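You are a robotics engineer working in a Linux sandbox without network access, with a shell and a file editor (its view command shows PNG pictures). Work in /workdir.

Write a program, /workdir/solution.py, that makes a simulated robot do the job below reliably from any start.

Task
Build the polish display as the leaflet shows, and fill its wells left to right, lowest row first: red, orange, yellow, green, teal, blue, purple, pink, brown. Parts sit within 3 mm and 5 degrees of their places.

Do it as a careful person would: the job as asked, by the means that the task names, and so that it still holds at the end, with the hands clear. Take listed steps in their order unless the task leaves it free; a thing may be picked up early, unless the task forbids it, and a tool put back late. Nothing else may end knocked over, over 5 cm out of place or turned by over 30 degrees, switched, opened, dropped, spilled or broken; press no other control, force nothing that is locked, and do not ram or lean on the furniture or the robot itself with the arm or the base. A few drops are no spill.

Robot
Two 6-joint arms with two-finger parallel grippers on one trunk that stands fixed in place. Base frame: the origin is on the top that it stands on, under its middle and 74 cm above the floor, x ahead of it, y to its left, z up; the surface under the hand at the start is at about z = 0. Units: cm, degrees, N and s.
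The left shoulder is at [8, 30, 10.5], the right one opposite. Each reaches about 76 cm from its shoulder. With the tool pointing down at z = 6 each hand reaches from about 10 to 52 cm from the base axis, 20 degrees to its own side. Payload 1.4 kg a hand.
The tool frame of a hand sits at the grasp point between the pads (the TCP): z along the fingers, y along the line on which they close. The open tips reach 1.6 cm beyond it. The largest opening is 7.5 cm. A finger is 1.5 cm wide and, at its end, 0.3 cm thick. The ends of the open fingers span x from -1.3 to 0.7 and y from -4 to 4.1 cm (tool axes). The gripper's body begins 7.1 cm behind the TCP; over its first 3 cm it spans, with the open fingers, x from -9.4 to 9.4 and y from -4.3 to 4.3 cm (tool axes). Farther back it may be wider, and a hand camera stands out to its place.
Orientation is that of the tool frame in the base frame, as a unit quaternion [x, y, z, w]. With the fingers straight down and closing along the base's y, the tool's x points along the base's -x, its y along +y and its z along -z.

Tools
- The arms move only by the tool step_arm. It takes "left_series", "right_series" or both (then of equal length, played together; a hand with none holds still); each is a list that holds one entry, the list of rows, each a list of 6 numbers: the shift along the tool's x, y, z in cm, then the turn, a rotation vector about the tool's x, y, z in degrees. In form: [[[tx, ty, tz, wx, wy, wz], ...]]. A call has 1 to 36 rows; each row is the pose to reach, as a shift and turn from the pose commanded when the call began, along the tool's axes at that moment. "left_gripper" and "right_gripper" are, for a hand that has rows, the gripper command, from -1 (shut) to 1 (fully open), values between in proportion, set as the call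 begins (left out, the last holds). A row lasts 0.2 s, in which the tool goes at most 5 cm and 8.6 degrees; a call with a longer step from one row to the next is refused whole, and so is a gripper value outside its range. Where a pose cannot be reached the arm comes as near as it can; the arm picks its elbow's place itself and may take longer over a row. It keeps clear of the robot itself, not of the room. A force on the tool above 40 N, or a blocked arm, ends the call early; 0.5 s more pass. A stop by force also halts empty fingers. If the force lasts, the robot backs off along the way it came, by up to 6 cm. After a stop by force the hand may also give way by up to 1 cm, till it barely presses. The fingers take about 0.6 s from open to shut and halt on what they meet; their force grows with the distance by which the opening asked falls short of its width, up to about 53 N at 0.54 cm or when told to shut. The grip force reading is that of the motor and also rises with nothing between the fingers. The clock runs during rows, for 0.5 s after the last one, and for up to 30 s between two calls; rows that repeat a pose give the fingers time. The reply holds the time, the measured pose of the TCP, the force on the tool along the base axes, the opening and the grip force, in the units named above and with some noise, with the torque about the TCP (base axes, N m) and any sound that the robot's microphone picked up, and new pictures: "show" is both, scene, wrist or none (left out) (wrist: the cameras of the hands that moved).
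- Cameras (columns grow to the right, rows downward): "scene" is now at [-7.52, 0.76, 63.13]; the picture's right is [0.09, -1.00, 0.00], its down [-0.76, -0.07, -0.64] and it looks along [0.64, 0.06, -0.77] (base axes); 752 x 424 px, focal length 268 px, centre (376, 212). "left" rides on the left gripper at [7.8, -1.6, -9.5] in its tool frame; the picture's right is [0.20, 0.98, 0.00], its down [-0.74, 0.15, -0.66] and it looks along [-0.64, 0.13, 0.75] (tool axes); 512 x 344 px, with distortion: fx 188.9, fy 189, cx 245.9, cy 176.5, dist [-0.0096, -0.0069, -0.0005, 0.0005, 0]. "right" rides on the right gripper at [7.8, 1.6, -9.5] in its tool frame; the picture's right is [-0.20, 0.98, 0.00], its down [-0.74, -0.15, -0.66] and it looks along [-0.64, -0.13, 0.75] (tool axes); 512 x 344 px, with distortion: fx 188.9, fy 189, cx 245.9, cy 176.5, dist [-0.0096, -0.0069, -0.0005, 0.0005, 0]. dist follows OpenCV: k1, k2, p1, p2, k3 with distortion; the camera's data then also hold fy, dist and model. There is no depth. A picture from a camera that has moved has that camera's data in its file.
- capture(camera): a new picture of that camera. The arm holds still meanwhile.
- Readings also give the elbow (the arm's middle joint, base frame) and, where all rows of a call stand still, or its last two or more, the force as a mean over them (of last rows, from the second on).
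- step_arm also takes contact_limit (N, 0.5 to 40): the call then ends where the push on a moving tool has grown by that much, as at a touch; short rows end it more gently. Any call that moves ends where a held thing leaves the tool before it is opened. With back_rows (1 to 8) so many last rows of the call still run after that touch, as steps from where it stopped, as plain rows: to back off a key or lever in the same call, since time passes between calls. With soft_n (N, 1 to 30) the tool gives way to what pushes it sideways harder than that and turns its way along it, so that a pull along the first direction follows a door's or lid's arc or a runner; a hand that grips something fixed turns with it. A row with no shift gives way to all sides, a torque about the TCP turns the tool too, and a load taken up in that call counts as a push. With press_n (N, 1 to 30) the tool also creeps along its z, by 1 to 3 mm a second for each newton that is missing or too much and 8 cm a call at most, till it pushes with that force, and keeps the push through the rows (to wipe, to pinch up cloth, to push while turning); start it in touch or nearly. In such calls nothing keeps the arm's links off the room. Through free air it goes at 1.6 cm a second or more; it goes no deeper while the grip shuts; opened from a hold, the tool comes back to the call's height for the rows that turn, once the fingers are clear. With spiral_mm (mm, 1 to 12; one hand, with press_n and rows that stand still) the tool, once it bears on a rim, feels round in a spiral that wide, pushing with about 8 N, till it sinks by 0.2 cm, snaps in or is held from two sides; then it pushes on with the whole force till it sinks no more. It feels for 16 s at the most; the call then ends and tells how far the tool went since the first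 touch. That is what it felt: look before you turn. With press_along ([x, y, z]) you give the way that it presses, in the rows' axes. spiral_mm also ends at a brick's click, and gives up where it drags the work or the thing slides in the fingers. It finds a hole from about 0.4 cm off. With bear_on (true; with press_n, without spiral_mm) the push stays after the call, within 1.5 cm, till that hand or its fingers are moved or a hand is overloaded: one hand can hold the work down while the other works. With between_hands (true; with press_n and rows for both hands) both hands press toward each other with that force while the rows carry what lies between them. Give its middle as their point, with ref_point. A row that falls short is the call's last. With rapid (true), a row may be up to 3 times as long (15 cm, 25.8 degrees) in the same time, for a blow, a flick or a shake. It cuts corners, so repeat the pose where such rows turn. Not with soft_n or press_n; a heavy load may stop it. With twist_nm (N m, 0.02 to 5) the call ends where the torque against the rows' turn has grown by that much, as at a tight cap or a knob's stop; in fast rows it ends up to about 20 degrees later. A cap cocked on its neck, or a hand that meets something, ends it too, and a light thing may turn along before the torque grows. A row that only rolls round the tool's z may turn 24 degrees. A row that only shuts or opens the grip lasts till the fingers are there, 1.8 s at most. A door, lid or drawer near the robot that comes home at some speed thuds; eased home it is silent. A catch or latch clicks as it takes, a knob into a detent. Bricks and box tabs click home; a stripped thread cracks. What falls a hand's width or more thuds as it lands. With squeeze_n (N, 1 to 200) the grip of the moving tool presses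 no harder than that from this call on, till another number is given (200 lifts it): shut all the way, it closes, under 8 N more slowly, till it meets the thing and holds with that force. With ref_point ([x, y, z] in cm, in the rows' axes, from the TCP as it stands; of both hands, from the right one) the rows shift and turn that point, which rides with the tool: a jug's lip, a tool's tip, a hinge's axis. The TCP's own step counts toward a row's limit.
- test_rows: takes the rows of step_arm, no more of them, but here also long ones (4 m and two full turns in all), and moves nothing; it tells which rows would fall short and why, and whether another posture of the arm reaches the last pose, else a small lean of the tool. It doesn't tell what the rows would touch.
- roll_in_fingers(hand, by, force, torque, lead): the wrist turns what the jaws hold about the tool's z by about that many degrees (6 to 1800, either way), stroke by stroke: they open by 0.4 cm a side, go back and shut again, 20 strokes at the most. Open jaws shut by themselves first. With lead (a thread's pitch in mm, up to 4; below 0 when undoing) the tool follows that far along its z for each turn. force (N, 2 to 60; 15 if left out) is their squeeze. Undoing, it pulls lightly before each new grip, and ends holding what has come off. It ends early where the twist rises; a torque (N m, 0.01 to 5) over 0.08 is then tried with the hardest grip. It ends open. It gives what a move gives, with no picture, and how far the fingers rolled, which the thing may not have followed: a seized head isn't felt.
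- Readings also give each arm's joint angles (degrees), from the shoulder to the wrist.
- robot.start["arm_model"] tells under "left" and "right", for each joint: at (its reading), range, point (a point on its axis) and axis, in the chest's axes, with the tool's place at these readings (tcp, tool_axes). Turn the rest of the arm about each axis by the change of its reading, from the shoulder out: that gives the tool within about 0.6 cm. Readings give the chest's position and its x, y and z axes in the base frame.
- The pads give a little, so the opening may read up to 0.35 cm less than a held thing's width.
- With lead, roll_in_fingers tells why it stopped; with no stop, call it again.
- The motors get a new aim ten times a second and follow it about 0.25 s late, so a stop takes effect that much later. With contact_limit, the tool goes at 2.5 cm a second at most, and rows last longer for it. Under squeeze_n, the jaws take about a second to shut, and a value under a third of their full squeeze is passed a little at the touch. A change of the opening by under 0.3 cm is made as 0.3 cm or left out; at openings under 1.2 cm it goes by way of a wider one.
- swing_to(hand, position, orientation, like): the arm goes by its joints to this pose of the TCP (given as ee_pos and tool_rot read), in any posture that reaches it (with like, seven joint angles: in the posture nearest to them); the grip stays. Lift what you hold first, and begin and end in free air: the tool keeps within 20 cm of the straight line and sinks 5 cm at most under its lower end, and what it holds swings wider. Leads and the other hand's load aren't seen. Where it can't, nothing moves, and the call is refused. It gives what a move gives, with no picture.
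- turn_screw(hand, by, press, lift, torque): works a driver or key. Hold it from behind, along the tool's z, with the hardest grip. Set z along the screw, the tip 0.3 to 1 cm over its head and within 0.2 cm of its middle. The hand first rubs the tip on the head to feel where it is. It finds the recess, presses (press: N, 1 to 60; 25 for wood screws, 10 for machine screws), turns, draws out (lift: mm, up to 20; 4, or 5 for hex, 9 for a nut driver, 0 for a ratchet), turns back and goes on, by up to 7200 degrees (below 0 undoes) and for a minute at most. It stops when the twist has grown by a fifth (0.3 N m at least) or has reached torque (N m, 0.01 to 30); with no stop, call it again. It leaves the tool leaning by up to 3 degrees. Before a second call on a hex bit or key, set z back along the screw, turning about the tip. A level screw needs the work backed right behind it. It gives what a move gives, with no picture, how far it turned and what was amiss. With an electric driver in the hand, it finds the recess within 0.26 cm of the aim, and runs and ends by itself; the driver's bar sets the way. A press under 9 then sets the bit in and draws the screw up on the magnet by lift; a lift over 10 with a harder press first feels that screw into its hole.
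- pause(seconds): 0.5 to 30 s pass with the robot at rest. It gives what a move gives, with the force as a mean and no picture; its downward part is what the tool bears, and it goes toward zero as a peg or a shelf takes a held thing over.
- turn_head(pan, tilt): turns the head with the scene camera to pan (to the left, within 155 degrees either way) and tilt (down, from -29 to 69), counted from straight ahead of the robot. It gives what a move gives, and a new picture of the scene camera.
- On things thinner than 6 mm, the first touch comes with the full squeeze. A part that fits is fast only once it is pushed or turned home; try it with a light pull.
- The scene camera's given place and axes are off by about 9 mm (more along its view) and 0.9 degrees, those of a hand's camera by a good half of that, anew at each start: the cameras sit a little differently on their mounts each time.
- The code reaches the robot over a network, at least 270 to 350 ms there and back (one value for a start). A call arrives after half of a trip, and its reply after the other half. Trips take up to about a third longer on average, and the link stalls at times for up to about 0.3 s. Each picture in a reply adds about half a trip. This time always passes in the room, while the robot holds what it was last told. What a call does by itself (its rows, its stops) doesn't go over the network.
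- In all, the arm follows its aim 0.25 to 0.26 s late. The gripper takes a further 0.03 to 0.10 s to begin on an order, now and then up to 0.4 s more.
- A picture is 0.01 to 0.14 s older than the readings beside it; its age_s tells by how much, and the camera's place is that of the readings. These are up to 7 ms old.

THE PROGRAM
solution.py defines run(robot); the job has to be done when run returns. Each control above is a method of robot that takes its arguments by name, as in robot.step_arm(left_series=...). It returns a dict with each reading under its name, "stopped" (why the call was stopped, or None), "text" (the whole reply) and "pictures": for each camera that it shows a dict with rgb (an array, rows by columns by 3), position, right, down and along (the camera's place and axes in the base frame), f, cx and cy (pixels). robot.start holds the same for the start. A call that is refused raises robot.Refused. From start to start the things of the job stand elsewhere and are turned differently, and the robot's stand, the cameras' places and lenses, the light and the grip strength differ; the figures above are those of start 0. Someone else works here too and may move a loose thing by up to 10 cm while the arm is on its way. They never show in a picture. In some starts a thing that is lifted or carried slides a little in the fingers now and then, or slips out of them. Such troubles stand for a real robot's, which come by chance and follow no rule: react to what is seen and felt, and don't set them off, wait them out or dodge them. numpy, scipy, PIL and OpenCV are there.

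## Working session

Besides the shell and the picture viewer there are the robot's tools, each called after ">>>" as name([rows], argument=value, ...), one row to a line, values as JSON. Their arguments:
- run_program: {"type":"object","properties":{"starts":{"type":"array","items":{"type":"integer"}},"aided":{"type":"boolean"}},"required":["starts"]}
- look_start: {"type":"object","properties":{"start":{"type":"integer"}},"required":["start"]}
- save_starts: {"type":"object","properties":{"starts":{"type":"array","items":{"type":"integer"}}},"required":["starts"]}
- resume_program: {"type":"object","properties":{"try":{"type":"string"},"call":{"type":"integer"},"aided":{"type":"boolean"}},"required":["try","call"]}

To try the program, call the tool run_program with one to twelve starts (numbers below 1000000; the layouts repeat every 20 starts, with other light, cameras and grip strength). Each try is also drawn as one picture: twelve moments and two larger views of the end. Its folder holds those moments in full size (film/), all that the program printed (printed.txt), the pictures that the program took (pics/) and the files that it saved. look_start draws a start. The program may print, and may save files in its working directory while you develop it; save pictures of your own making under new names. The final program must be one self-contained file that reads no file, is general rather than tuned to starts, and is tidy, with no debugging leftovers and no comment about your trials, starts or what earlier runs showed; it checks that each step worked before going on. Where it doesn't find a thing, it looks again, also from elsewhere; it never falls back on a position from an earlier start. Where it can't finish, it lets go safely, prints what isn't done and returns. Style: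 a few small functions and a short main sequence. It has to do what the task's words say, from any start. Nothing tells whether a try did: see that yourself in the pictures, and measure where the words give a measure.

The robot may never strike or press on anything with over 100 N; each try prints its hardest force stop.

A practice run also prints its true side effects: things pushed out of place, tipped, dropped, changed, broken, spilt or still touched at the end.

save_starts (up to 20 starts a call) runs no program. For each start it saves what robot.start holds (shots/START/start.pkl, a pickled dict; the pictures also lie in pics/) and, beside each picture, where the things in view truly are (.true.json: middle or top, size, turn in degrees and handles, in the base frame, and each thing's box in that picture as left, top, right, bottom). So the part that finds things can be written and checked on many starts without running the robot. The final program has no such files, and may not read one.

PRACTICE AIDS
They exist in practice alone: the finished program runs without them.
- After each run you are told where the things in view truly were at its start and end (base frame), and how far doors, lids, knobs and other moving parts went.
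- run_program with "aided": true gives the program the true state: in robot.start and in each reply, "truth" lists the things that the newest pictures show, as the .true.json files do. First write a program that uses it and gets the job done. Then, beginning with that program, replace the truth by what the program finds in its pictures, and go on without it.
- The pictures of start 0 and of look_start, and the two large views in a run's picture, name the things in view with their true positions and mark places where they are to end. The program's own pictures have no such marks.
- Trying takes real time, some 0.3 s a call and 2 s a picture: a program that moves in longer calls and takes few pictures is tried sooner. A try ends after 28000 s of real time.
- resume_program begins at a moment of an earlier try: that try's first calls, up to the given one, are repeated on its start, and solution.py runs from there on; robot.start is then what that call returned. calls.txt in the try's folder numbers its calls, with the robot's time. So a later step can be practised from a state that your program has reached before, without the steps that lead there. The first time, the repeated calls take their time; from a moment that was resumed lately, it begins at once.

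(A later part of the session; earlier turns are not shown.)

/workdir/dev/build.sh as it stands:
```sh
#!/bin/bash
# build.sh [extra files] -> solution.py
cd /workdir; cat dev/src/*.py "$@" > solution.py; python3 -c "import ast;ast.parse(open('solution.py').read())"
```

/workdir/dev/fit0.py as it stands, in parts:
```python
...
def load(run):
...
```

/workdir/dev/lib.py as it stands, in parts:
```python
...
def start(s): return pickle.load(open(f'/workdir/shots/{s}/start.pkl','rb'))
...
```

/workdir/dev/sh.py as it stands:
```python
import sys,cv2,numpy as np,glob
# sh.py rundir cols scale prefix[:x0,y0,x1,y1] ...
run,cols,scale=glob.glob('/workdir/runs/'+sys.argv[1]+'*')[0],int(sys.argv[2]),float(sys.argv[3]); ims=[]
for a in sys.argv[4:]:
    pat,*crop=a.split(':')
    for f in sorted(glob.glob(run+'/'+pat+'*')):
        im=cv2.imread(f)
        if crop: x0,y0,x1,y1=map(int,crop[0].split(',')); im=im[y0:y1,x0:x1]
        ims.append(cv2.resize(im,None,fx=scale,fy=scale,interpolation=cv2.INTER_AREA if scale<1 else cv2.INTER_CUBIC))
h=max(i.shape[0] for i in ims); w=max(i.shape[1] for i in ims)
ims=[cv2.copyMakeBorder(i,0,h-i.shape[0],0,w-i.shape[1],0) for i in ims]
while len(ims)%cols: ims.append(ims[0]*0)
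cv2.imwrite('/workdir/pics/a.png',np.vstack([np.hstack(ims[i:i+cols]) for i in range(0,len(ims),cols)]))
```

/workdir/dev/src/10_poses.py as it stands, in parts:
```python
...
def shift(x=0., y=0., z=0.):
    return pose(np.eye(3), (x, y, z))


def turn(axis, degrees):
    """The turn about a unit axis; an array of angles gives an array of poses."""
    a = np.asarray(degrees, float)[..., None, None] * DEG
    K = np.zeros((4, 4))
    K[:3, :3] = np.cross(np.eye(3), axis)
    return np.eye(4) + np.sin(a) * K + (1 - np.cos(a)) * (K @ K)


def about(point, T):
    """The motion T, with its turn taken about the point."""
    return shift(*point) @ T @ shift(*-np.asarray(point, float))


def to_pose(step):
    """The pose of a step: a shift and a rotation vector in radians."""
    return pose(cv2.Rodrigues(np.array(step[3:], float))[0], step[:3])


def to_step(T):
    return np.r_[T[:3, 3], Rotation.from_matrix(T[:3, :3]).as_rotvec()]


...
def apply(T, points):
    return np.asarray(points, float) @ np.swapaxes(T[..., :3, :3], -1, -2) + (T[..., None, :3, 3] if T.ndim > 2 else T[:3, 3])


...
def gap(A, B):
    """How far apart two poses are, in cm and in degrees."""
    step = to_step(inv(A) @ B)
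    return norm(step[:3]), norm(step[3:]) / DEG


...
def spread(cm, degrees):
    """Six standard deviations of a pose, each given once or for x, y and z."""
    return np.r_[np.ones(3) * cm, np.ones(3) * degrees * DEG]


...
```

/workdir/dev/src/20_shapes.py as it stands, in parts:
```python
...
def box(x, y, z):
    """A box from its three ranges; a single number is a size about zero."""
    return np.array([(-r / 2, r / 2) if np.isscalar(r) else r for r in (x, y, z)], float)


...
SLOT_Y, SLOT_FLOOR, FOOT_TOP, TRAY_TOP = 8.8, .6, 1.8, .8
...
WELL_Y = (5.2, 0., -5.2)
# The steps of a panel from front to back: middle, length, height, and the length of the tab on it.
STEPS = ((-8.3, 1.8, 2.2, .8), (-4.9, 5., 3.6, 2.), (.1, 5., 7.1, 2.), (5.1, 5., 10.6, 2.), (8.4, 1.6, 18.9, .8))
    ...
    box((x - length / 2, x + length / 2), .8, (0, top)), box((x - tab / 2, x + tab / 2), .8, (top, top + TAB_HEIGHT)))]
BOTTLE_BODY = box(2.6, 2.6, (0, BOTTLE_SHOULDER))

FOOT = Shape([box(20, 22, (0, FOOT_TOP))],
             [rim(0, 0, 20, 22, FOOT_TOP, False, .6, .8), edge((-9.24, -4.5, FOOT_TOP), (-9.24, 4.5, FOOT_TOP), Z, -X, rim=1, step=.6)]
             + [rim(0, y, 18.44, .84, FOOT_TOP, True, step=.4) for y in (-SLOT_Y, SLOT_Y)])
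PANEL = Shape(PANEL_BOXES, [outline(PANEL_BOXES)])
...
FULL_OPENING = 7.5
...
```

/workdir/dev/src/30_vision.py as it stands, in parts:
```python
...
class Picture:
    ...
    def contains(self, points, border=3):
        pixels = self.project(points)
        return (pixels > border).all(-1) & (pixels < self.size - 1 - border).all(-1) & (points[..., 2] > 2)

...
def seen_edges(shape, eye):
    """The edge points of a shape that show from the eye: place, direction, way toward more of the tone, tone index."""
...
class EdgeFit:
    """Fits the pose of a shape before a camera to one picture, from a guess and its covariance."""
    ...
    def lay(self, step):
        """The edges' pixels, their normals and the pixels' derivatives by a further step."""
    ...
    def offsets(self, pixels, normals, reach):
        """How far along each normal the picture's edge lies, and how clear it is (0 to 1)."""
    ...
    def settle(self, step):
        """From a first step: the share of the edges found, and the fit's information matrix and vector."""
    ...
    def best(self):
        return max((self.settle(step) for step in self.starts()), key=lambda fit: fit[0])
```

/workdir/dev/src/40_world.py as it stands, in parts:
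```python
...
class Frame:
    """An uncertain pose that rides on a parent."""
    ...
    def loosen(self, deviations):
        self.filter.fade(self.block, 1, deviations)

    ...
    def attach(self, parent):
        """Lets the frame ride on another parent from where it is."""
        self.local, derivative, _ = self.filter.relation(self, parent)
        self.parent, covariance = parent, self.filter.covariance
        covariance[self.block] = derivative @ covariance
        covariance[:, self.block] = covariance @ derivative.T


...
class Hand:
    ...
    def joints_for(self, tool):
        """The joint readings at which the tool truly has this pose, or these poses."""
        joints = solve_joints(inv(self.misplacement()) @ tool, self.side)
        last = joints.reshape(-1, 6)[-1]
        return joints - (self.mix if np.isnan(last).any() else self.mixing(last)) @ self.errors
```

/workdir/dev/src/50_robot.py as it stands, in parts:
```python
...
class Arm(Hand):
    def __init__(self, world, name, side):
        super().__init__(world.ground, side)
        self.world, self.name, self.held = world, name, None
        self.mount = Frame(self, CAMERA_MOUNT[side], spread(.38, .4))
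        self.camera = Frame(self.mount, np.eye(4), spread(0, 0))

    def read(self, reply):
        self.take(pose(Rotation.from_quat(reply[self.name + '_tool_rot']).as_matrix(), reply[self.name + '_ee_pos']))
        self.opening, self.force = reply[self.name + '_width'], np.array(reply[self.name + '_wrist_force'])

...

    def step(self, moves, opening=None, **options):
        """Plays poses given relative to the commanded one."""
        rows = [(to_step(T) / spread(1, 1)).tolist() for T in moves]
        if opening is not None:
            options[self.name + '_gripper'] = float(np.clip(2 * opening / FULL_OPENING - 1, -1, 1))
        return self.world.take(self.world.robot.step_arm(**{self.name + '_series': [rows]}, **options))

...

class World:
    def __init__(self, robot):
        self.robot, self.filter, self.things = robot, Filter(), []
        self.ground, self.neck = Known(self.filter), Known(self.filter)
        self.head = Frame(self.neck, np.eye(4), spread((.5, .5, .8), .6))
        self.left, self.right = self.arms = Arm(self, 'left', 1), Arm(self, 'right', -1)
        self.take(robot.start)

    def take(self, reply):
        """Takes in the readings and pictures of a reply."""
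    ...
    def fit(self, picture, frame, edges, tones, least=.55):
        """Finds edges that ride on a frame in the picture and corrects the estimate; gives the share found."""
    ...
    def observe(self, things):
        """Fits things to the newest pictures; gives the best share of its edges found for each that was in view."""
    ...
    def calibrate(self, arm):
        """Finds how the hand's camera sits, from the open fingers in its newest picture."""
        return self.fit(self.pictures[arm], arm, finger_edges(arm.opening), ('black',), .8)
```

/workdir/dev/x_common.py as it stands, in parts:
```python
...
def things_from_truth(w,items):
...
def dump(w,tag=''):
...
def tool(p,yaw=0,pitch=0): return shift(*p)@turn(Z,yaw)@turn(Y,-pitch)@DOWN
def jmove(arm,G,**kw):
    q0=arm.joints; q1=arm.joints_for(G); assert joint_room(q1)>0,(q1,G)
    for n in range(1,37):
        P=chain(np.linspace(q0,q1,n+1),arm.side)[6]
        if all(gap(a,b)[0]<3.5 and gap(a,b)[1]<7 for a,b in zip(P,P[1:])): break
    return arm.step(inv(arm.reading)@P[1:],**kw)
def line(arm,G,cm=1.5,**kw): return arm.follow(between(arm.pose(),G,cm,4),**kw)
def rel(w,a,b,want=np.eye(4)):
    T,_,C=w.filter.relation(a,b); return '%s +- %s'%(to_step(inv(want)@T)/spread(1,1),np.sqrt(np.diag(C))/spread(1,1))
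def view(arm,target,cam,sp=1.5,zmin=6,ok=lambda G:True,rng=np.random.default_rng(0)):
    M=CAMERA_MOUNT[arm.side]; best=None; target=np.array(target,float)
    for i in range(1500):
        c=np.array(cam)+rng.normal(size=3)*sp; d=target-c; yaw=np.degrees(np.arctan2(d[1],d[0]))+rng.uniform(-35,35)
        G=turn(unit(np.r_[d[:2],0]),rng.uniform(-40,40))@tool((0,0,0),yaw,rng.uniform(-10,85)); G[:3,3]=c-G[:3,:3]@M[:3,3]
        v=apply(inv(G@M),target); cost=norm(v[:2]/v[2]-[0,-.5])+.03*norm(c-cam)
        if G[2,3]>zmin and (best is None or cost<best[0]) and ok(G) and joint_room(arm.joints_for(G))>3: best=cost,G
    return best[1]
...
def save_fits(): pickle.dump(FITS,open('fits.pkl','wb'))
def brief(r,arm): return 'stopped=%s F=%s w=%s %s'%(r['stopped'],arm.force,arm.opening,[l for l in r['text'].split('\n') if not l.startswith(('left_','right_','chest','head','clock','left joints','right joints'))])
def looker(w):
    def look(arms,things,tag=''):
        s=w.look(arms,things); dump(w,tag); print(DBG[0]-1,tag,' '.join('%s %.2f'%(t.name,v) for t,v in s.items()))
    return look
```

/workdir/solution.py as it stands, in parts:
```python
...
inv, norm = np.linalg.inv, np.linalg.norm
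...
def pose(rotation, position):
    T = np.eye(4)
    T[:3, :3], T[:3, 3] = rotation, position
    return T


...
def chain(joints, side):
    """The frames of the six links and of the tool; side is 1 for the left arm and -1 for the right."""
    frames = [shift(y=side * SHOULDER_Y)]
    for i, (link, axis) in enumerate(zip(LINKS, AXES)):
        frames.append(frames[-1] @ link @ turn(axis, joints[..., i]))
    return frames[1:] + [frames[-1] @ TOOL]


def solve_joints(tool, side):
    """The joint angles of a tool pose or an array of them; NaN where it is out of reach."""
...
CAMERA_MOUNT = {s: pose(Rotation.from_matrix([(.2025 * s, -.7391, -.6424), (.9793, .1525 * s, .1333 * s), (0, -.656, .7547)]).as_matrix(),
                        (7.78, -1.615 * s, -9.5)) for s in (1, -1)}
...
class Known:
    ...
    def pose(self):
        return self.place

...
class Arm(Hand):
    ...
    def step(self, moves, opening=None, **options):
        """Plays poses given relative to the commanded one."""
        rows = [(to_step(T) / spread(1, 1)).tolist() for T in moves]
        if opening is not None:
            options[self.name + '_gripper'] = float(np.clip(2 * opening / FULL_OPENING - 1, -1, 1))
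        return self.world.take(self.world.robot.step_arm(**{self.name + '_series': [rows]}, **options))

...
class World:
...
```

```bash
cd /workdir; cat runs/008_start0/printed.txt | cut -c1-330
```

```text
[np.float64(0.9866226582676443), np.float64(0.9169375271115189)]
0  foot 0.92 panel 0.95 panel 0.51 shelf 1.00 rail 0.35
1  foot 0.92 panel 0.95 panel 0.58 shelf 1.00 red 0.37 yellow 0.85 shelf 1.00 blue 0.37 shelf 0.92 rail 0.89
2  panel 0.84 panel 0.51
3  foot 0.92 panel 0.63 panel 0.70 shelf 1.00 rail 0.68
4  panel 0.85
5 shut panel 0.75
grip [ 0.05  0.01  0.03  0.29 -0.19 -0.38] +- [0.05 0.04 0.06 0.23 0.4  0.3 ]
6 lift panel 0.60
grip [ 0.    0.    0.1   0.27  0.77 -0.07] +- [0.05 0.04 0.07 0.23 0.5  0.33] [-0.2  0.3 -2.8]
7  foot 0.91 panel 0.78
[-0.44  0.24  0.08  0.71  1.32 -0.08] +- [0.05 0.07 0.05 0.4  0.3  0.41]
8  foot 0.90 panel 0.79
[ 0.17  0.18 -0.19  0.19  0.2  -0.07] +- [0.04 0.06 0.05 0.3  0.24 0.31] [-0.9  1.6 -2. ]
9  foot 0.88 panel 0.67
[ 0.08  0.15 -0.1   0.24 -0.25  0.24] +- [0.04 0.06 0.04 0.26 0.21 0.27] [0.8 1.  0. ]
10  foot 0.79 panel 0.72
[ 0.17 -0.06 -0.04 -0.1  -0.24  0.54] +- [0.04 0.05 0.04 0.23 0.19 0.23] [-1.1  2.6 -1.9]
11  foot 0.88 panel 0.87
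[-0.01 -0.17 -0.09 -0.61  0.38 -0.06] +- [0.03 0.05 0.04 0.2  0.17 0.21] [ 0.4 -1.6 -0.7]
12  foot 0.88 panel 0.67
[-0.09  0.13 -0.08 -0.17  0.08 -0.03] +- [0.03 0.05 0.04 0.19 0.16 0.2 ] [ 1.3 -1.8 -2.7]
stopped=stopped in row 6 (left hand): the force on the tool changed by as much as was asked; the commanded pose now lies on the row's line, as far along as the tool got F=[-3.1  4.8 -0.3] w=0.77 ["stopped in row 6 (left hand): the force on the tool changed by as much as was asked; the commanded pose now lies on the row's line, a
13 down foot 0.82 panel 0.88
[-0.13  0.18  1.04  0.03 -0.11 -0.43] +- [0.04 0.03 0.03 0.16 0.15 0.15] [-2.2  3.5  0.1]
stopped=None F=[0.6 0.6 5.6] w=0.77 ["left hand out of reach, approached as far as the arm can: row 5 (row 5: the arm would meet the robot's body; short by 0.0 cm and 0.0 degrees)", 'the left tool went since the first touch: [0.25, 0.02, -0.88]']
14 spiral foot 0.78 panel 0.39
[ 0.35  0.07 -0.   -0.57 -2.24  0.57] +- [0.07 0.07 0.06 0.53 0.52 0.53] [-0.7  1.6  4.5]
15 free foot 0.73 panel 0.72
[-0.23  0.07  0.23  1.66  1.86  1.17] +- [0.06 0.05 0.05 0.24 0.27 0.24] [ 2.1 -4.6  2. ]
16  foot 0.97 panel 0.79 shelf 1.00 rail 0.80
17  panel 0.84
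18 shut panel 0.76
grip [ 0.08  0.01  0.07  0.6   0.42 -0.37] +- [0.05 0.04 0.06 0.2  0.39 0.29]
19 lift panel 0.64
grip [ 0.07  0.01  0.1   0.69  0.45 -0.33] +- [0.05 0.04 0.06 0.19 0.43 0.3 ] [-0.8 -2.  -2.7]
20  foot 0.85 panel 0.70
[-0.04  0.32  0.15  0.63  0.18 -0.44] +- [0.07 0.1  0.06 0.99 0.56 0.95]
21  foot 0.84 panel 0.69
[-0.01  0.18 -0.17  0.44  0.41  0.56] +- [0.05 0.09 0.06 0.95 0.42 0.71] [1.3 0.3 0.2]
22  foot 0.73 panel 0.58
[ 0.05 -0.01 -0.05 -0.05  0.26  0.76] +- [0.05 0.09 0.05 0.89 0.35 0.6 ] [ 0.5 -0.1  0.2]
23  foot 0.74 panel 0.61
[ 0.01 -0.03 -0.06 -0.13  0.18  0.03] +- [0.05 0.09 0.05 0.85 0.31 0.54] [-0.6 -0.1 -0.7]
24  foot 0.74 panel 0.67
[-0.02 -0.14 -0.06 -0.16 -0.02  0.12] +- [0.04 0.09 0.04 0.82 0.28 0.49] [ 1.6  1.  -1.7]
25  foot 0.74 panel 0.50
[ 0.05 -0.04 -0.03 -0.1  -0.16  0.27] +- [0.04 0.09 0.04 0.82 0.28 0.5 ] [ 0.2  0.2 -1.2]
stopped=stopped in row 5 (left hand): the force on the tool changed by as much as was asked; the commanded pose now lies on the row's line, as far along as the tool got F=[-1.   0.2 -0.3] w=0.77 ["stopped in row 5 (left hand): the force on the tool changed by as much as was asked; the commanded pose now lies on the row's line, a
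26 down foot 0.91 panel 0.87
[-0.08  0.03  1.02  0.08 -0.03  0.43] +- [0.05 0.08 0.05 0.79 0.26 0.46] [-1.6  0.7  0.6]
stopped=None F=[-0.5  1.2  4.6] w=0.77 ['the left tool went since the first touch: [-0.07, -0.02, -0.02]']
27 spiral foot 0.90 panel 0.52
[ 0.21 -0.46  0.65 -2.25 -3.72  2.32] +- [0.09 0.11 0.08 0.94 0.58 0.69] [-0.5  1.4  5.5]
28 free foot 0.83 panel 0.17
[-2.67  0.7  -0.6   0.17  2.22  1.86] +- [0.14 0.15 0.13 1.37 1.15 1.22] [-0.2  1.1 -1.4]
```

```bash
cd /workdir; python3 dev/sh.py 008 3 .9 d012_r:450,400,1150,950 d013_r:450,400,1150,950 d014_r:450,400,1150,950 d015_r:450,400,1150,950 d014_l:450,400,1150,950 d027_l:450,400,1150,950
```

```text
(no output)
```

View /workdir/pics/a.png

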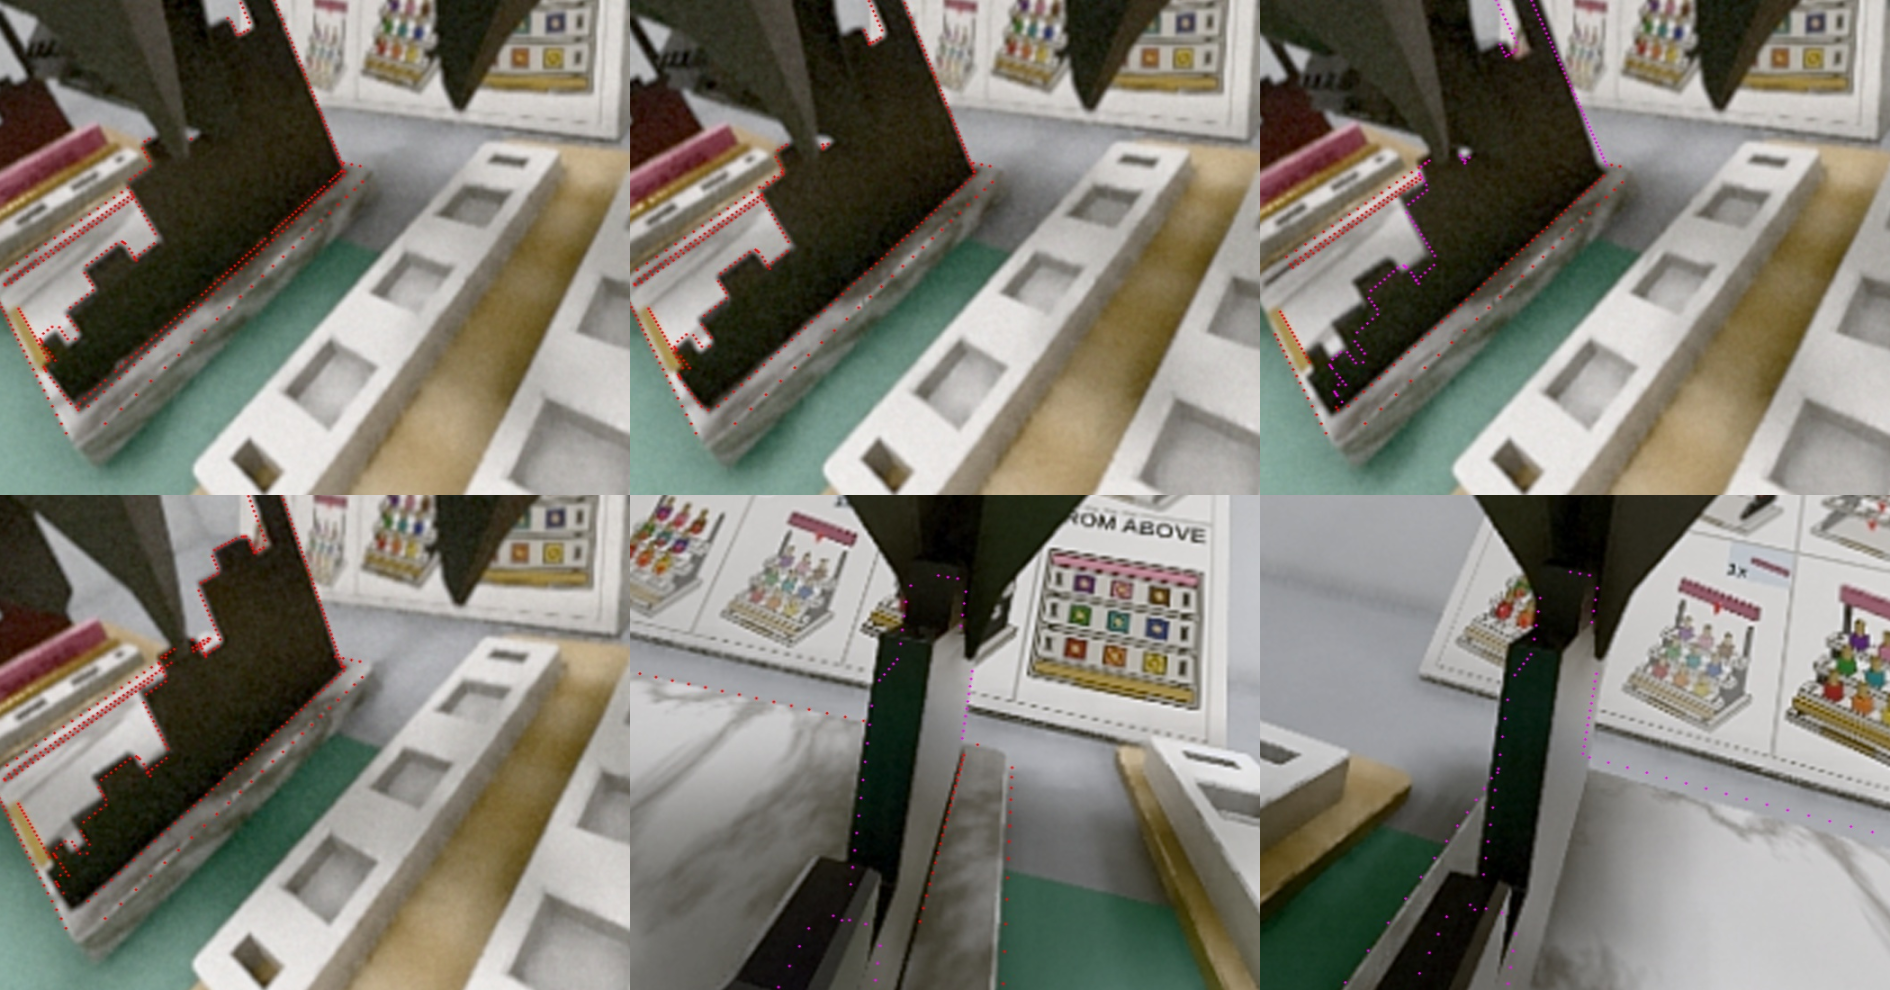

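```bash
cd /workdir
cat > dev/x2.py <<'E'
def run(robot):
    w=World(robot); L,R=w.arms; LOG=[]; cmd=L.reading.copy(); rng=np.random.default_rng(1)
    def play(Q,tag):
        nonlocal cmd
        P=chain(np.array(Q),1)[6]; r=L.step(inv(cmd)@P,show='wrist'); cmd=P[-1]; p=r['pictures']['left']
        T=pose(Rotation.from_matrix(np.c_[p['right'],p['down'],p['along']]).as_matrix(),p['position'])@inv(CAMERA_MOUNT[1])
        LOG.append((tag,Q[-1],solve_joints(T,1),L.force,r['clock']))
    q0=solve_joints(tool((36,10,14),0,40),1)
    play(list(np.linspace(L.joints,q0,14))+[q0]*2,'go')
    for i in range(3): play([q0]*2,'hold')
    for s in (1,-1):
      for i in range(1,9): play([q0+s*.1*i]*2,'step')
      for i in range(7,-1,-1): play([q0+s*.1*i]*2,'step')
    for amp,n,rep in ((.6,8,1),(1.,8,1),(.6,6,2),(1.,12,1)):
      for k in range(5):
        q=q0+rng.normal(size=6)*.7
        play([q+amp*(1-i/n)*(-1)**i*np.array([1,1,1,1,1,1]) for i in range(n) for _ in range(rep)]+[q]*2,'dg%s_%s_%s'%(amp,n,rep))
    for k in range(8):
        q=q0+rng.normal(size=6)*.7; play([q]*3,'plain')
    pickle.dump(LOG,open('log.pkl','wb'))
E
dev/build.sh dev/x_common.py dev/x2.py
```

```text
(no output)
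```

>>> run_program(starts=[0], aided=true)

```text
start 0: the program ran to its end; ended at 136 s after 64 calls; force stops 0; side effects: none; picture: runs/009_start0/film.png
truly, at the start (base frame, cm): marble display foot middle [34.3, 9.0, 0.9], turned -90.0 degrees; stepped side panel middle [30.6, 47.5, 11.0], turned -94.0 degrees; stepped side panel middle [30.3, 42.1, 11.0], turned -94.0 degrees; white display shelf middle [29.3, 27.0, 1.6], turned -4.0 degrees; square red gel bottle middle [37.3, -24.2, 4.0], turned -90.0 degrees; square orange gel bottle middle [30.6, -31.0, 4.0], turned -173.0 degrees; square yellow gel bottle middle [49.8, -25.0, 4.0], turned 151.0 degrees; white display shelf middle [37.3, -10.0, 1.6], turned 0.0 degrees; square green gel bottle middle [39.4, -30.3, 4.0], turned -123.0 degrees; square teal gel bottle middle [16.5, -13.1, 3.2], turned -173.0 degrees; square blue gel bottle middle [42.5, -24.2, 4.0], turned -90.0 degrees; white display shelf middle [39.1, -17.8, 1.6], turned 2.0 degrees; square purple gel bottle middle [53.3, -38.4, 1.3], turned -118.0 degrees; square pink gel bottle middle [32.1, -24.2, 4.0], turned -90.0 degrees; square brown gel bottle middle [24.7, -20.2, 4.0], turned 47.0 degrees; gold front rail middle [29.7, 32.5, 1.7], turned -4.0 degrees
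truly, at the end (base frame, cm): marble display foot middle [34.3, 9.0, 0.9], turned -90.0 degrees; stepped side panel middle [30.6, 47.5, 11.0], turned -94.0 degrees; stepped side panel middle [30.3, 42.1, 11.0], turned -94.0 degrees; white display shelf middle [29.3, 27.0, 1.6], turned -4.0 degrees; square red gel bottle middle [37.3, -24.2, 4.0], turned -90.0 degrees; square orange gel bottle middle [30.6, -31.0, 4.0], turned -173.0 degrees; square yellow gel bottle middle [49.8, -25.0, 4.0], turned 151.0 degrees; white display shelf middle [37.3, -10.0, 1.6], turned 0.0 degrees; square green gel bottle middle [39.4, -30.3, 4.0], turned -123.0 degrees; square teal gel bottle middle [16.5, -13.1, 3.2], turned -173.0 degrees; square blue gel bottle middle [42.5, -24.2, 4.0], turned -90.0 degrees; white display shelf middle [39.1, -17.8, 1.6], turned 2.0 degrees; square purple gel bottle middle [53.3, -38.4, 1.3], turned -118.0 degrees; square pink gel bottle middle [32.1, -24.2, 4.0], turned -90.0 degrees; square brown gel bottle middle [24.7, -20.2, 4.0], turned 47.0 degrees; gold front rail middle [29.7, 32.5, 1.7], turned -4.0 degrees
```

```bash
cd /workdir; python3 - <<'E'
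exec(open('/workdir/dev/lib.py').read())
LOG=pickle.load(open('runs/009_start0/log.pkl','rb'))
q0=LOG[0][1]
m=np.mean([r[2]-r[1] for r in LOG[4:]],0); print(m)
for tag,qc,qr,F,t in LOG: print('%-10s %5.2f'%(tag,(qc-q0)[0]),qr-qc-m,10*(chain(qr-m,1)[6]-chain(qc,1)[6])[:3,3].round(3))
E
```

```text
[ 0.01 -0.1   0.03  0.2  -0.06 -0.1 ]
go          0.00 [-0.04  0.16 -0.07  0.23 -0.05 -0.15] [-0.56  0.11 -0.91]
hold        0.00 [-0.04  0.17 -0.08  0.23 -0.05 -0.15] [-0.56  0.1  -0.92]
hold        0.00 [-0.05  0.16 -0.07  0.24 -0.04 -0.14] [-0.66  0.1  -0.92]
hold        0.00 [-0.05  0.16 -0.07  0.25 -0.04 -0.14] [-0.66  0.11 -0.92]
step        0.10 [ 0.03  0.02  0.18 -0.16 -0.13 -0.26] [-0.17  0.11 -1.04]
step        0.20 [-0.05 -0.09  0.1  -0.1  -0.13 -0.05] [-0.43 -0.53 -0.01]
step        0.30 [-0.09  0.08 -0.04 -0.06  0.19 -0.01] [ 0.29 -0.29 -0.  ]
step        0.40 [-0.08 -0.14  0.37 -0.28  0.12 -0.1 ] [-0.47  0.3  -0.86]
step        0.50 [-0.15 -0.19  0.32 -0.25  0.07  0.05] [-0.74 -0.34 -0.4 ]
step        0.60 [-0.03 -0.44  0.65 -0.55 -0.03 -0.13] [-0.73  0.35 -0.43]
step        0.70 [-0.01  0.2  -0.23  0.1  -0.09 -0.05] [ 0.33 -0.66 -0.04]
step        0.80 [ 0.07 -0.02  0.27 -0.3  -0.22 -0.2 ] [-0.09 -0.04 -1.16]
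step        0.70 [ 0.02  0.12  0.03  0.02 -0.11 -0.07] [-0.2  -0.03 -0.98]
step        0.60 [ 0.09 -0.14  0.32 -0.24 -0.03  0.01] [-0.1   0.67 -0.74]
step        0.50 [ 0.12 -0.05  0.03  0.06  0.07  0.11] [0.21 0.95 0.08]
step        0.40 [ 0.18  0.05 -0.07  0.12 -0.   -0.12] [ 0.51  1.08 -0.03]
step        0.30 [ 0.07 -0.19  0.39 -0.25  0.1   0.02] [-0.17  1.06 -0.8 ]
step        0.20 [ 0.06 -0.03  0.16 -0.16  0.11 -0.01] [ 0.32  0.62 -0.48]
step        0.10 [ 0.07  0.2  -0.13  0.14  0.21  0.06] [ 0.63  0.74 -0.45]
step        0.00 [ 0.33  0.09  0.01 -0.02 -0.21 -0.11] [ 0.9   1.24 -0.7 ]
step       -0.10 [-0.12  0.2  -0.11 -0.01  0.29  0.11] [ 0.5  -0.42 -0.24]
step       -0.20 [ 0.15 -0.01  0.07  0.07 -0.19 -0.11] [-0.18  0.81 -0.62]
step       -0.30 [ 0.02  0.24 -0.41  0.33 -0.09  0.05] [ 0.33 -0.53  0.46]
step       -0.40 [-0.05  0.01 -0.09  0.13  0.11  0.18] [-0.13 -0.06  0.36]
step       -0.50 [-0.24  0.36 -0.48  0.41  0.26  0.4 ] [-0.07 -1.31  0.27]
step       -0.60 [-0.1  -0.03 -0.03  0.05  0.1   0.22] [-0.29 -0.36  0.32]
step       -0.70 [-0.18  0.37 -0.4   0.18  0.27  0.34] [ 0.6  -1.3   0.08]
step       -0.80 [-0.2   0.41 -0.47  0.4   0.18  0.13] [ 0.   -1.13 -0.17]
step       -0.70 [-0.04  0.06 -0.1   0.13  0.02 -0.13] [-0.15 -0.01  0.05]
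step       -0.60 [-0.2  -0.06 -0.05  0.01  0.16  0.14] [-0.42 -0.81  0.75]
step       -0.50 [ 0.03 -0.32  0.34 -0.27  0.03 -0.04] [-0.22  0.62  0.35]
step       -0.40 [ 0.1   0.02 -0.22  0.09 -0.07 -0.2 ] [0.64 0.15 1.02]
step       -0.30 [ 0.14 -0.17  0.03  0.04 -0.05 -0.14] [0.11 0.97 0.71]
step       -0.20 [ 0.05 -0.15  0.16 -0.16 -0.1  -0.14] [-0.06  0.21  0.11]
step       -0.10 [ 0.09 -0.28  0.47 -0.47 -0.23 -0.28] [-0.21  0.29 -0.57]
step        0.00 [-0.1   0.    0.09 -0.28  0.21 -0.03] [ 0.5  -0.44  0.02]
dg0.6_8_1   0.24 [-0.07 -0.19  0.37 -0.26  0.15 -0.1 ] [-0.46  0.5  -0.6 ]
dg0.6_8_1  -0.38 [ 0.13 -0.05  0.06 -0.02 -0.05 -0.06] [ 0.2   0.73 -0.09]
dg0.6_8_1  -0.52 [ 0.08  0.06 -0.06 -0.2   0.01 -0.09] [ 1.06 -0.22  0.36]
dg0.6_8_1  -0.55 [-0.03 -0.06  0.12 -0.03 -0.02 -0.09] [-0.43  0.14 -0.37]
dg0.6_8_1  -1.90 [ 0.02 -0.02 -0.11  0.13  0.21  0.12] [0.36 0.57 0.72]
dg1.0_8_1   1.48 [ 0.1   0.1  -0.14  0.07  0.06 -0.12] [0.65 0.56 0.19]
dg1.0_8_1  -0.36 [-0.23 -0.19  0.28  0.04  0.23  0.21] [-1.5   0.12 -0.46]
dg1.0_8_1  -0.05 [ 0.07  0.14 -0.08 -0.   -0.04  0.04] [ 0.48 -0.04 -0.35]
dg1.0_8_1   0.42 [-0.13 -0.07 -0.01  0.25  0.08 -0.03] [-1.03  0.17  0.15]
dg1.0_8_1   0.62 [-0.09 -0.12  0.3  -0.24  0.15  0.29] [-0.33 -0.09 -0.58]
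dg0.6_6_2   0.04 [ 0.13 -0.23  0.24 -0.09 -0.18  0.02] [-0.38  0.75 -0.07]
dg0.6_6_2   0.16 [ 0.25 -0.07 -0.    0.02 -0.35 -0.09] [0.28 0.62 0.13]
dg0.6_6_2  -0.57 [ 0.02 -0.16  0.11 -0.1   0.05 -0.23] [0.05 0.52 0.45]
dg0.6_6_2  -0.08 [-0.09  0.16 -0.21  0.08  0.   -0.05] [ 0.15 -0.87  0.19]
dg0.6_6_2   0.62 [-0.05 -0.12  0.2  -0.29  0.02  0.01] [ 0.05 -0.35 -0.01]
dg1.0_12_1  0.61 [-0.13 -0.01  0.26 -0.17  0.12  0.08] [-0.58 -0.2  -1.15]
dg1.0_12_1 -0.10 [-0.06  0.    0.08 -0.18  0.01 -0.03] [ 0.07 -0.52 -0.19]
dg1.0_12_1 -0.09 [ 0.11  0.22 -0.2   0.   -0.07 -0.14] [ 0.97 -0.09 -0.15]
dg1.0_12_1  1.23 [-0.05  0.12 -0.48  0.35 -0.   -0.01] [ 0.3  -0.7   1.61]
dg1.0_12_1  0.02 [ 0.08 -0.1  -0.24  0.27 -0.02  0.09] [0.13 0.41 1.55]
plain       1.07 [ 0.13  0.02 -0.07  0.08 -0.48  0.02] [-0.25 -0.47 -0.22]
plain      -0.88 [-0.21  0.07 -0.34  0.43  0.21  0.27] [-0.59 -0.61  1.08]
plain      -0.28 [-0.18  0.05 -0.32  0.49  0.09  0.28] [-0.93 -0.59  0.86]
plain       0.00 [ 0.07  0.08 -0.11  0.05 -0.22 -0.11] [ 0.14 -0.24 -0.06]
plain       0.36 [ 0.07 -0.12 -0.16  0.18 -0.3   0.19] [-0.34 -0.4   1.16]
plain       0.58 [ 0.2   0.18 -0.24  0.3  -0.22 -0.36] [ 0.32  0.85 -0.24]
plain      -0.82 [-0.02  0.2  -0.28  0.07 -0.17  0.16] [ 0.37 -1.3   0.25]
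plain      -0.44 [-0.1  -0.01 -0.16  0.06 -0.07  0.09] [-0.14 -1.04  0.84]
```

```bash
cd /workdir; ls runs/009_start0/pics | head -5; python3 - <<'E'
exec(open('/workdir/dev/lib.py').read())
LOG=pickle.load(open('runs/009_start0/log.pkl','rb'))
fs=sorted(glob.glob('runs/009_start0/pics/*left.png'))[-len(LOG):]
st=start(0); T=None; out=[]
foot=shift(34.3,9,0); sh=shift(29.3,27,.8)@turn(Z,86)
edges=None
for f,(tag,qc,qr,F,t) in zip(fs,LOG):
    d=json.load(open(f[:-4]+'.json')); d['rgb']=cv2.imread(f)[...,::-1]; pic=Picture(d,None)
    C=chain(qr,1)[6]@CAMERA_MOUNT[1]
    if T is None: corr=np.eye(4); sd=spread(.8,3)
    g=corr@inv(C)@foot
    for it in range(2):
        e=seen_edges(FOOT,inv(g)[:3,3]); e=e[pic.contains(apply(g,e[:,:3]))]
        sc,I,v,step=EdgeFit(pic,e,('white',),g,np.diag(sd**2)).best(); g=g@to_pose(step); sd=spread(.2,.7)
    if T is None: corr=g@inv(foot)@C
    T=foot@inv(g)@inv(CAMERA_MOUNT[1]); out.append((to_step(inv(chain(qc,1)[6])@T),to_step(inv(chain(qc,1)[6])@chain(qr,1)[6]),sc))
A=np.array([o[0] for o in out])/spread(.1,1); B=np.array([o[1] for o in out])/spread(.1,1); A-=A.mean(0); B-=B.mean(0)
print('true-cmd',A.std(0),'read-cmd',B.std(0),'true-read',(A-B).std(0), np.mean([o[2] for o in out]))
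for i in list(range(0,22))+list(range(36,64,2)): print('%-10s'%LOG[i][0],A[i],B[i])
for a,b in ((36,56),(56,64)): print(A[a:b].std(0))
E
```

```text
000_left.json
000_left.png
000_right.json
000_right.png
000_scene.json
true-cmd [0.77 0.79 0.58 0.18 0.13 0.17] read-cmd [0.61 0.62 0.52 0.13 0.13 0.14] true-read [0.4  0.59 0.31 0.09 0.07 0.08] 0.8299495023051973
go         [ 0.73  0.42  0.34 -0.12  0.18  0.31] [ 0.94  0.11  0.31 -0.09  0.25  0.29]
hold       [ 0.77  0.52  0.29 -0.1   0.19  0.3 ] [ 0.95  0.1   0.32 -0.09  0.25  0.3 ]
hold       [ 0.77  0.4   0.27 -0.15  0.23  0.29] [ 1.03  0.1   0.26 -0.09  0.25  0.3 ]
hold       [ 0.78  0.37  0.3  -0.17  0.23  0.3 ] [ 1.03  0.11  0.26 -0.1   0.25  0.3 ]
step       [ 1.02 -0.49  0.35  0.11  0.12  0.3 ] [0.73 0.11 0.67 0.07 0.09 0.24]
step       [ 0.39 -1.07 -0.5   0.3  -0.02  0.13] [ 0.27 -0.52 -0.29  0.2  -0.01  0.04]
step       [-0.25 -0.54  0.09  0.03 -0.14  0.1 ] [-0.29 -0.29  0.16 -0.09 -0.14  0.06]
step       [ 0.94 -0.06  0.07  0.03 -0.14  0.17] [ 0.84  0.3   0.36 -0.02 -0.13  0.12]
step       [ 0.88 -0.58 -0.48  0.16 -0.16 -0.03] [ 0.76 -0.33 -0.18  0.1  -0.15 -0.  ]
step       [ 1.1  -0.13 -0.57  0.36 -0.32  0.06] [ 0.77  0.37 -0.13  0.23 -0.26 -0.02]
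step       [-0.12 -1.09 -0.2   0.14  0.05  0.12] [-0.3  -0.66  0.2   0.04  0.09  0.07]
step       [ 0.78 -0.59  0.67  0.21  0.07  0.14] [ 0.73 -0.06  0.85  0.18  0.07  0.11]
step       [ 0.65  0.3   0.81 -0.01  0.1   0.12] [ 0.71 -0.04  0.62 -0.    0.17  0.11]
step       [ 0.29  1.22  0.42  0.06 -0.18 -0.2 ] [ 0.47  0.65  0.52  0.01 -0.04 -0.12]
step       [-1.01  1.66  0.22 -0.19 -0.06 -0.33] [-0.29  0.94  0.08 -0.14 -0.03 -0.21]
step       [-1.27  1.69  0.74 -0.31  0.1  -0.17] [-0.44  1.07  0.35 -0.15  0.05  0.01]
step       [-0.02  1.87  0.89 -0.17 -0.11 -0.29] [ 0.57  1.05  0.51 -0.09 -0.1  -0.11]
step       [-0.72  1.61  0.83 -0.16 -0.14 -0.18] [-0.01  0.61  0.57 -0.11 -0.1  -0.06]
step       [-0.83  1.7   0.94 -0.4  -0.03 -0.19] [-0.26  0.73  0.73 -0.32  0.02 -0.04]
step       [-0.09  1.35  1.13 -0.1   0.13 -0.11] [-0.3   1.23  1.09 -0.07  0.16 -0.13]
step       [-0.67  0.68  0.98 -0.24 -0.15 -0.07] [-0.3  -0.43  0.48 -0.19 -0.13 -0.01]
step       [0.91 0.51 0.12 0.01 0.09 0.06] [ 0.47  0.81  0.32 -0.    0.19  0.02]
dg0.6_8_1  [ 0.84 -0.29 -0.2   0.03 -0.15  0.15] [ 0.66  0.51  0.14 -0.04 -0.16  0.1 ]
dg0.6_8_1  [-0.96 -0.4  -0.03  0.06 -0.18 -0.1 ] [-1.11 -0.22  0.38  0.05 -0.17 -0.08]
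dg0.6_8_1  [-0.93  0.48  0.04 -0.2  -0.12 -0.11] [-0.81  0.56 -0.34 -0.19 -0.14 -0.15]
dg1.0_8_1  [ 1.65  0.15 -0.41 -0.15 -0.12  0.02] [ 1.38  0.08 -0.64 -0.1  -0.05  0.  ]
dg1.0_8_1  [ 0.74  0.5  -0.92 -0.02 -0.04  0.18] [ 0.62  0.17 -0.8  -0.06  0.06  0.19]
dg0.6_6_2  [ 0.55  0.12 -0.64  0.21  0.1  -0.11] [ 0.26  0.74 -0.23  0.11  0.02 -0.17]
dg0.6_6_2  [-0.71  0.03 -0.39 -0.14 -0.05  0.08] [-0.35  0.51 -0.34  0.02 -0.15  0.13]
dg0.6_6_2  [-0.09 -0.26 -0.13  0.12 -0.15 -0.12] [-0.1  -0.35  0.01  0.12 -0.19 -0.08]
dg1.0_12_1 [ 0.32 -0.87  0.01  0.08 -0.17  0.01] [-0.   -0.52  0.17  0.08 -0.09  0.01]
dg1.0_12_1 [-1.83 -0.04 -0.68  0.04 -0.01 -0.06] [-1.32 -0.73 -1.07  0.05 -0.02  0.03]
plain      [ 1.32 -1.05 -1.03  0.54  0.11 -0.02] [ 0.26 -0.46 -0.04  0.31  0.27 -0.12]
plain      [ 0.39 -1.34 -1.44 -0.03  0.13  0.02] [ 0.08 -0.62 -1.28 -0.06  0.1  -0.07]
plain      [-0.23 -1.   -1.46  0.32  0.05 -0.29] [-0.55 -0.4  -1.12  0.26  0.07 -0.3 ]
plain      [-0.7  -0.27  0.17  0.08 -0.01 -0.31] [-0.52 -1.29  0.05  0.16  0.07 -0.17]
[0.85 0.48 0.43 0.11 0.09 0.11]
[0.59 0.64 0.62 0.19 0.07 0.23]
```

```bash
cd /workdir
cat > dev/t12.py <<'E'
exec(open('/workdir/dev/lib.py').read())
def refine(files,names,shape,knots,fixed,mirror=(),minshare=.6):
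    """knots: list of (axis,value); warp by linear interpolation"""
    n=len(knots)+1; H=np.zeros((n,n)); g=np.zeros(n); cnt=0; rs=[]
    for f in files:
      for data,name,tones,T,C,edges in pickle.load(open(f,'rb')):
        if name not in names: continue
        pic=Picture(data,None); fit=EdgeFit(pic,edges,tones,T,C*4+np.diag(spread(.1,.5)**2)); sc,I,v,step=fit.settle(np.zeros(6))
        if sc<minshare: continue
        px,nm,der=fit.lay(step); off,cl=fit.offsets(px,nm,2.5); J=np.einsum('ni,nij->nj',nm,der); K=np.zeros((len(px),n)); K[:,-1]=1
        for k,(ax,val) in enumerate(knots):
            c=fit.edges[:,ax]; across=np.abs(fit.edges[:,3+ax])<.5
            if ax in mirror: K[:,k]=J[:,ax]*np.sign(c)*(np.abs(np.abs(c)-val)<.13)*across
            else: K[:,k]=J[:,ax]*(np.abs(c-val)<.05)*across
        w=cl/(1+(off/1.2)**2)**2/.5**2; P=inv(fit.covariance); S=inv(J.T@(J*w[:,None])+P); B=K.T@(J*w[:,None])
        H+=K.T@(K*w[:,None])-B@S@B.T; g+=K.T@(w*off)-B@S@(J.T@(w*off)); cnt+=1; rs.append(np.median(np.abs(off[cl>.3])))
    pr=np.array([1e6 if k in fixed else 10 for k in knots]+[1]); Cv=inv(H+np.diag(pr)); x=Cv@g
    print(cnt,'fits, median resid',np.median(rs).round(2),'inward bias px',x[-1].round(2))
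    for k,d,s in zip(knots,x,np.sqrt(np.diag(Cv))): print('  ','xyz'[k[0]],k[1],'->',round(k[1]+d,3),'+-',round(s,3))
if __name__=='__main__':
    kn=[(ax,float(v)) for ax in (0,2) for v in np.unique(PANEL.boxes[:,ax].round(2))]+[(1,.4)]
    refine(sys.argv[1:],['panel'],PANEL,kn,[(0,-9.2),(0,9.2),(2,0.),(2,20.1),(1,.4)],mirror=(1,))
E
python3 dev/t12.py runs/008_start0/fits.pkl
```

```text
30 fits, median resid 0.21 inward bias px 0.25
   x -9.2 -> -9.2 +- 0.001
   x -8.7 -> -8.78 +- 0.014
   x -7.9 -> -8.01 +- 0.021
   x -7.4 -> -7.424 +- 0.011
   x -5.9 -> -5.917 +- 0.012
   x -3.9 -> -3.952 +- 0.016
   x -2.4 -> -2.414 +- 0.012
   x -0.9 -> -0.939 +- 0.015
   x 1.1 -> 1.061 +- 0.019
   x 2.6 -> 2.599 +- 0.015
   x 4.1 -> 4.08 +- 0.017
   x 6.1 -> 6.087 +- 0.012
   x 7.6 -> 7.614 +- 0.01
   x 8.0 -> 7.996 +- 0.017
   x 8.8 -> 8.834 +- 0.017
   x 9.2 -> 9.2 +- 0.001
   z 0.0 -> -0.0 +- 0.001
   z 2.2 -> 2.371 +- 0.025
   z 3.4 -> 3.402 +- 0.025
   z 3.6 -> 3.745 +- 0.015
   z 4.8 -> 4.883 +- 0.015
   z 7.1 -> 7.213 +- 0.015
   z 8.3 -> 8.385 +- 0.018
   z 10.6 -> 10.676 +- 0.017
   z 11.8 -> 11.833 +- 0.017
   z 18.9 -> 19.07 +- 0.047
   z 20.1 -> 20.1 +- 0.001
   y 0.4 -> 0.4 +- 0.001
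```

```bash
cd /workdir; python3 - <<'E'
s=open('/workdir/dev/src/20_shapes.py').read()
i=s.index('# The steps of a panel'); j=s.index('BOTTLE_BODY =')
s=s[:i]+'''# The steps of a panel from front to back: their ends and height, and the middle, length and top of the tab on each.
STEPS = ((-9.2, -7.4, 2.3, -8.4, .8, 3.4), (-7.4, -2.4, 3.7, -4.9, 2., 4.9), (-2.4, 2.6, 7.2, .1, 2., 8.4),
         (2.6, 7.6, 10.7, 5.1, 2., 11.9), (7.6, 9.2, 19., 8.4, .8, 20.1))
PANEL_BOXES = [b for front, back, height, x, length, top in STEPS for b in (
    box((front, back), .8, (0, height)), box((x - length / 2, x + length / 2), .8, (height, top)))]
'''+s[j:]
open('/workdir/dev/src/20_shapes.py','w').write(s)
s=open('/workdir/dev/src/50_robot.py').read()
i=s.index('    def step(self'); j=s.index('class World')
s=s[:i]+'''    def play(self, readings, opening=None, touching=False, **options):
        """Takes the tool through poses as the motors read them, and keeps track of the pose now commanded."""
        rows = [(to_step(inv(self.command) @ T) / spread(1, 1)).tolist() for T in readings]
        if opening is not None:
            options[self.name + '_gripper'] = float(np.clip(2 * opening / FULL_OPENING - 1, -1, 1))
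        reply = self.world.take(self.world.robot.step_arm(**{self.name + '_series': [rows]}, **options))
        self.command = readings[-1]
        if reply['stopped'] or 'press_n' in options or gap(self.command, self.reading)[0] > 1:
            self.command, self.free_moves = self.reading, 0
        elif not touching:
            # The tool comes to rest a little off its command, and differently each time.
            self.free_moves += 1
            self.command = self.command @ to_pose(to_step(inv(self.command) @ self.reading) * max(.2, 1 / self.free_moves))
        return reply

    def follow(self, tools, **options):
        """Takes the tool through true poses."""
        return self.play(chain(self.joints_for(np.array(tools)), self.side)[6], **options)

    def set_opening(self, opening):
        return self.play([self.command] * 2, opening, touching=True)


'''+s[j:]
s=s.replace("        self.camera = Frame(self.mount, np.eye(4), spread(0, 0))\n","        self.camera = Frame(self.mount, np.eye(4), spread(0, 0))\n        self.read(world.robot.start)\n        self.command, self.free_moves = self.reading, 1\n")
open('/workdir/dev/src/50_robot.py','w').write(s)
s=open('/workdir/dev/x_common.py').read()
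s=s.replace("return arm.step(inv(arm.reading)@P[1:],**kw)","return arm.play(P[1:],**kw)")
s+='''
def keyed(seat,lead,keys):
    """keys: rows (n, dx,dy,dz,ax,ay[,yaw])"""
    K=np.array([list(k)+[0]*(7-len(k)) for k in keys],float); V=[K[0,1:]]
    for a,b in zip(K,K[1:]): V+=list(np.linspace(a[1:],b[1:],int(b[0])+1)[1:])
    return [seat@shift(*v[:3])@about(lead,turn(Z,v[5])@turn(X,v[3])@turn(Y,v[4])) for v in V]
'''
open('/workdir/dev/x_common.py','w').write(s)
E
cat > dev/x_panels.py <<'E'
def do_panels(w,th,look):
    L,R=w.arms; foot=th['foot'][0]; panels=sorted(th['panel'],key=lambda t:t.pose()[1,3]); F=foot.pose()
    jmove(L,tool((36,24,18),0,20)); look([L],w.things)
    jmove(R,view(R,apply(F,(0,-8,4)),apply(F,(-8,-28,18)),zmin=12,ok=lambda G:G[1,3]<F[1,3]-22)); look([L,R],w.things)
    for P,y in zip(panels,(-SLOT_Y,SLOT_Y)):
        grip=tool((2.7,0,7.5),0,35)
        jmove(L,tool((24,28,26),0,40))
        jmove(L,P.pose()@grip@shift(z=-12),opening=3.); look([L],w.things)
        line(L,P.pose()@grip@shift(z=-4)); look([L],[P])
        line(L,P.pose()@grip); L.set_opening(0)
        P.loosen(spread(.1,1)); P.attach(L); L.held=P
        line(L,shift(z=7)@L.pose(),cm=1); P.loosen(spread(.1,1)); look([L],[P],'lift')
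        seat=shift(0,y,SLOT_FLOOR)
        def goal(T): return foot.pose()@T@inv(P.local)
        jmove(L,goal(shift(z=6)@seat)); P.loosen(spread(.1,1))
        if y>0: jmove(R,view(R,apply(F,(0,8,4)),apply(F,(-18,-10,20)),zmin=16,ok=lambda G:G[1,3]<F[1,3]-8))
        look([L,R],[foot,P]); print(rel(w,P,foot,shift(z=6)@seat))
        # lead: front, -y
        path=keyed(seat,(-9.2,-.4,0),[(0,.3,.3,1.6,8,-2),(2,.3,.3,1.2,8,-2),(5,.3,-.2,.8,8,-2),(4,.3,0,.7,0,-2),(4,-.25,0,.7,0,-2),(6,-.25,0,.7,0,.5),(2,0,0,.6,0,0),(4,0,0,-.1,0,0)])
        for i in range(2):
            line(L,goal(path[0])); look([L,R],[foot,P]); print(rel(w,P,foot,path[0]),L.force)
        for a,b in ((1,8),(8,12),(12,16),(16,22),(22,28)):
            r=L.follow([goal(T) for T in path[a:b]],touching=True,contact_limit=20); P.loosen(spread(.1,(.5,1.5,.5))); look([L,R],[foot,P]); print(brief(r,L)[:90]); print('  ',rel(w,P,foot,path[b-1]),'seat',rel(w,P,foot,seat)[:42])
        L.set_opening(3); P.attach(foot); P.loosen(spread(.1,1)); L.held=None
        line(L,L.pose()@shift(z=-10)); look([L,R],[foot,P],'free'); print(rel(w,P,foot,seat),L.force)
def setup(robot):
    w=World(robot); look=looker(w); th=things_from_truth(w,robot.start['truth']); [w.calibrate(a) for a in w.arms]; w.observe(w.things); return w,th,look
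E
cat > dev/x3.py <<'E'
def run(robot):
    w,th,look=setup(robot); do_panels(w,th,look); save_fits()
E
dev/build.sh dev/x_common.py dev/x_panels.py dev/x3.py
```

```text
(no output)
```

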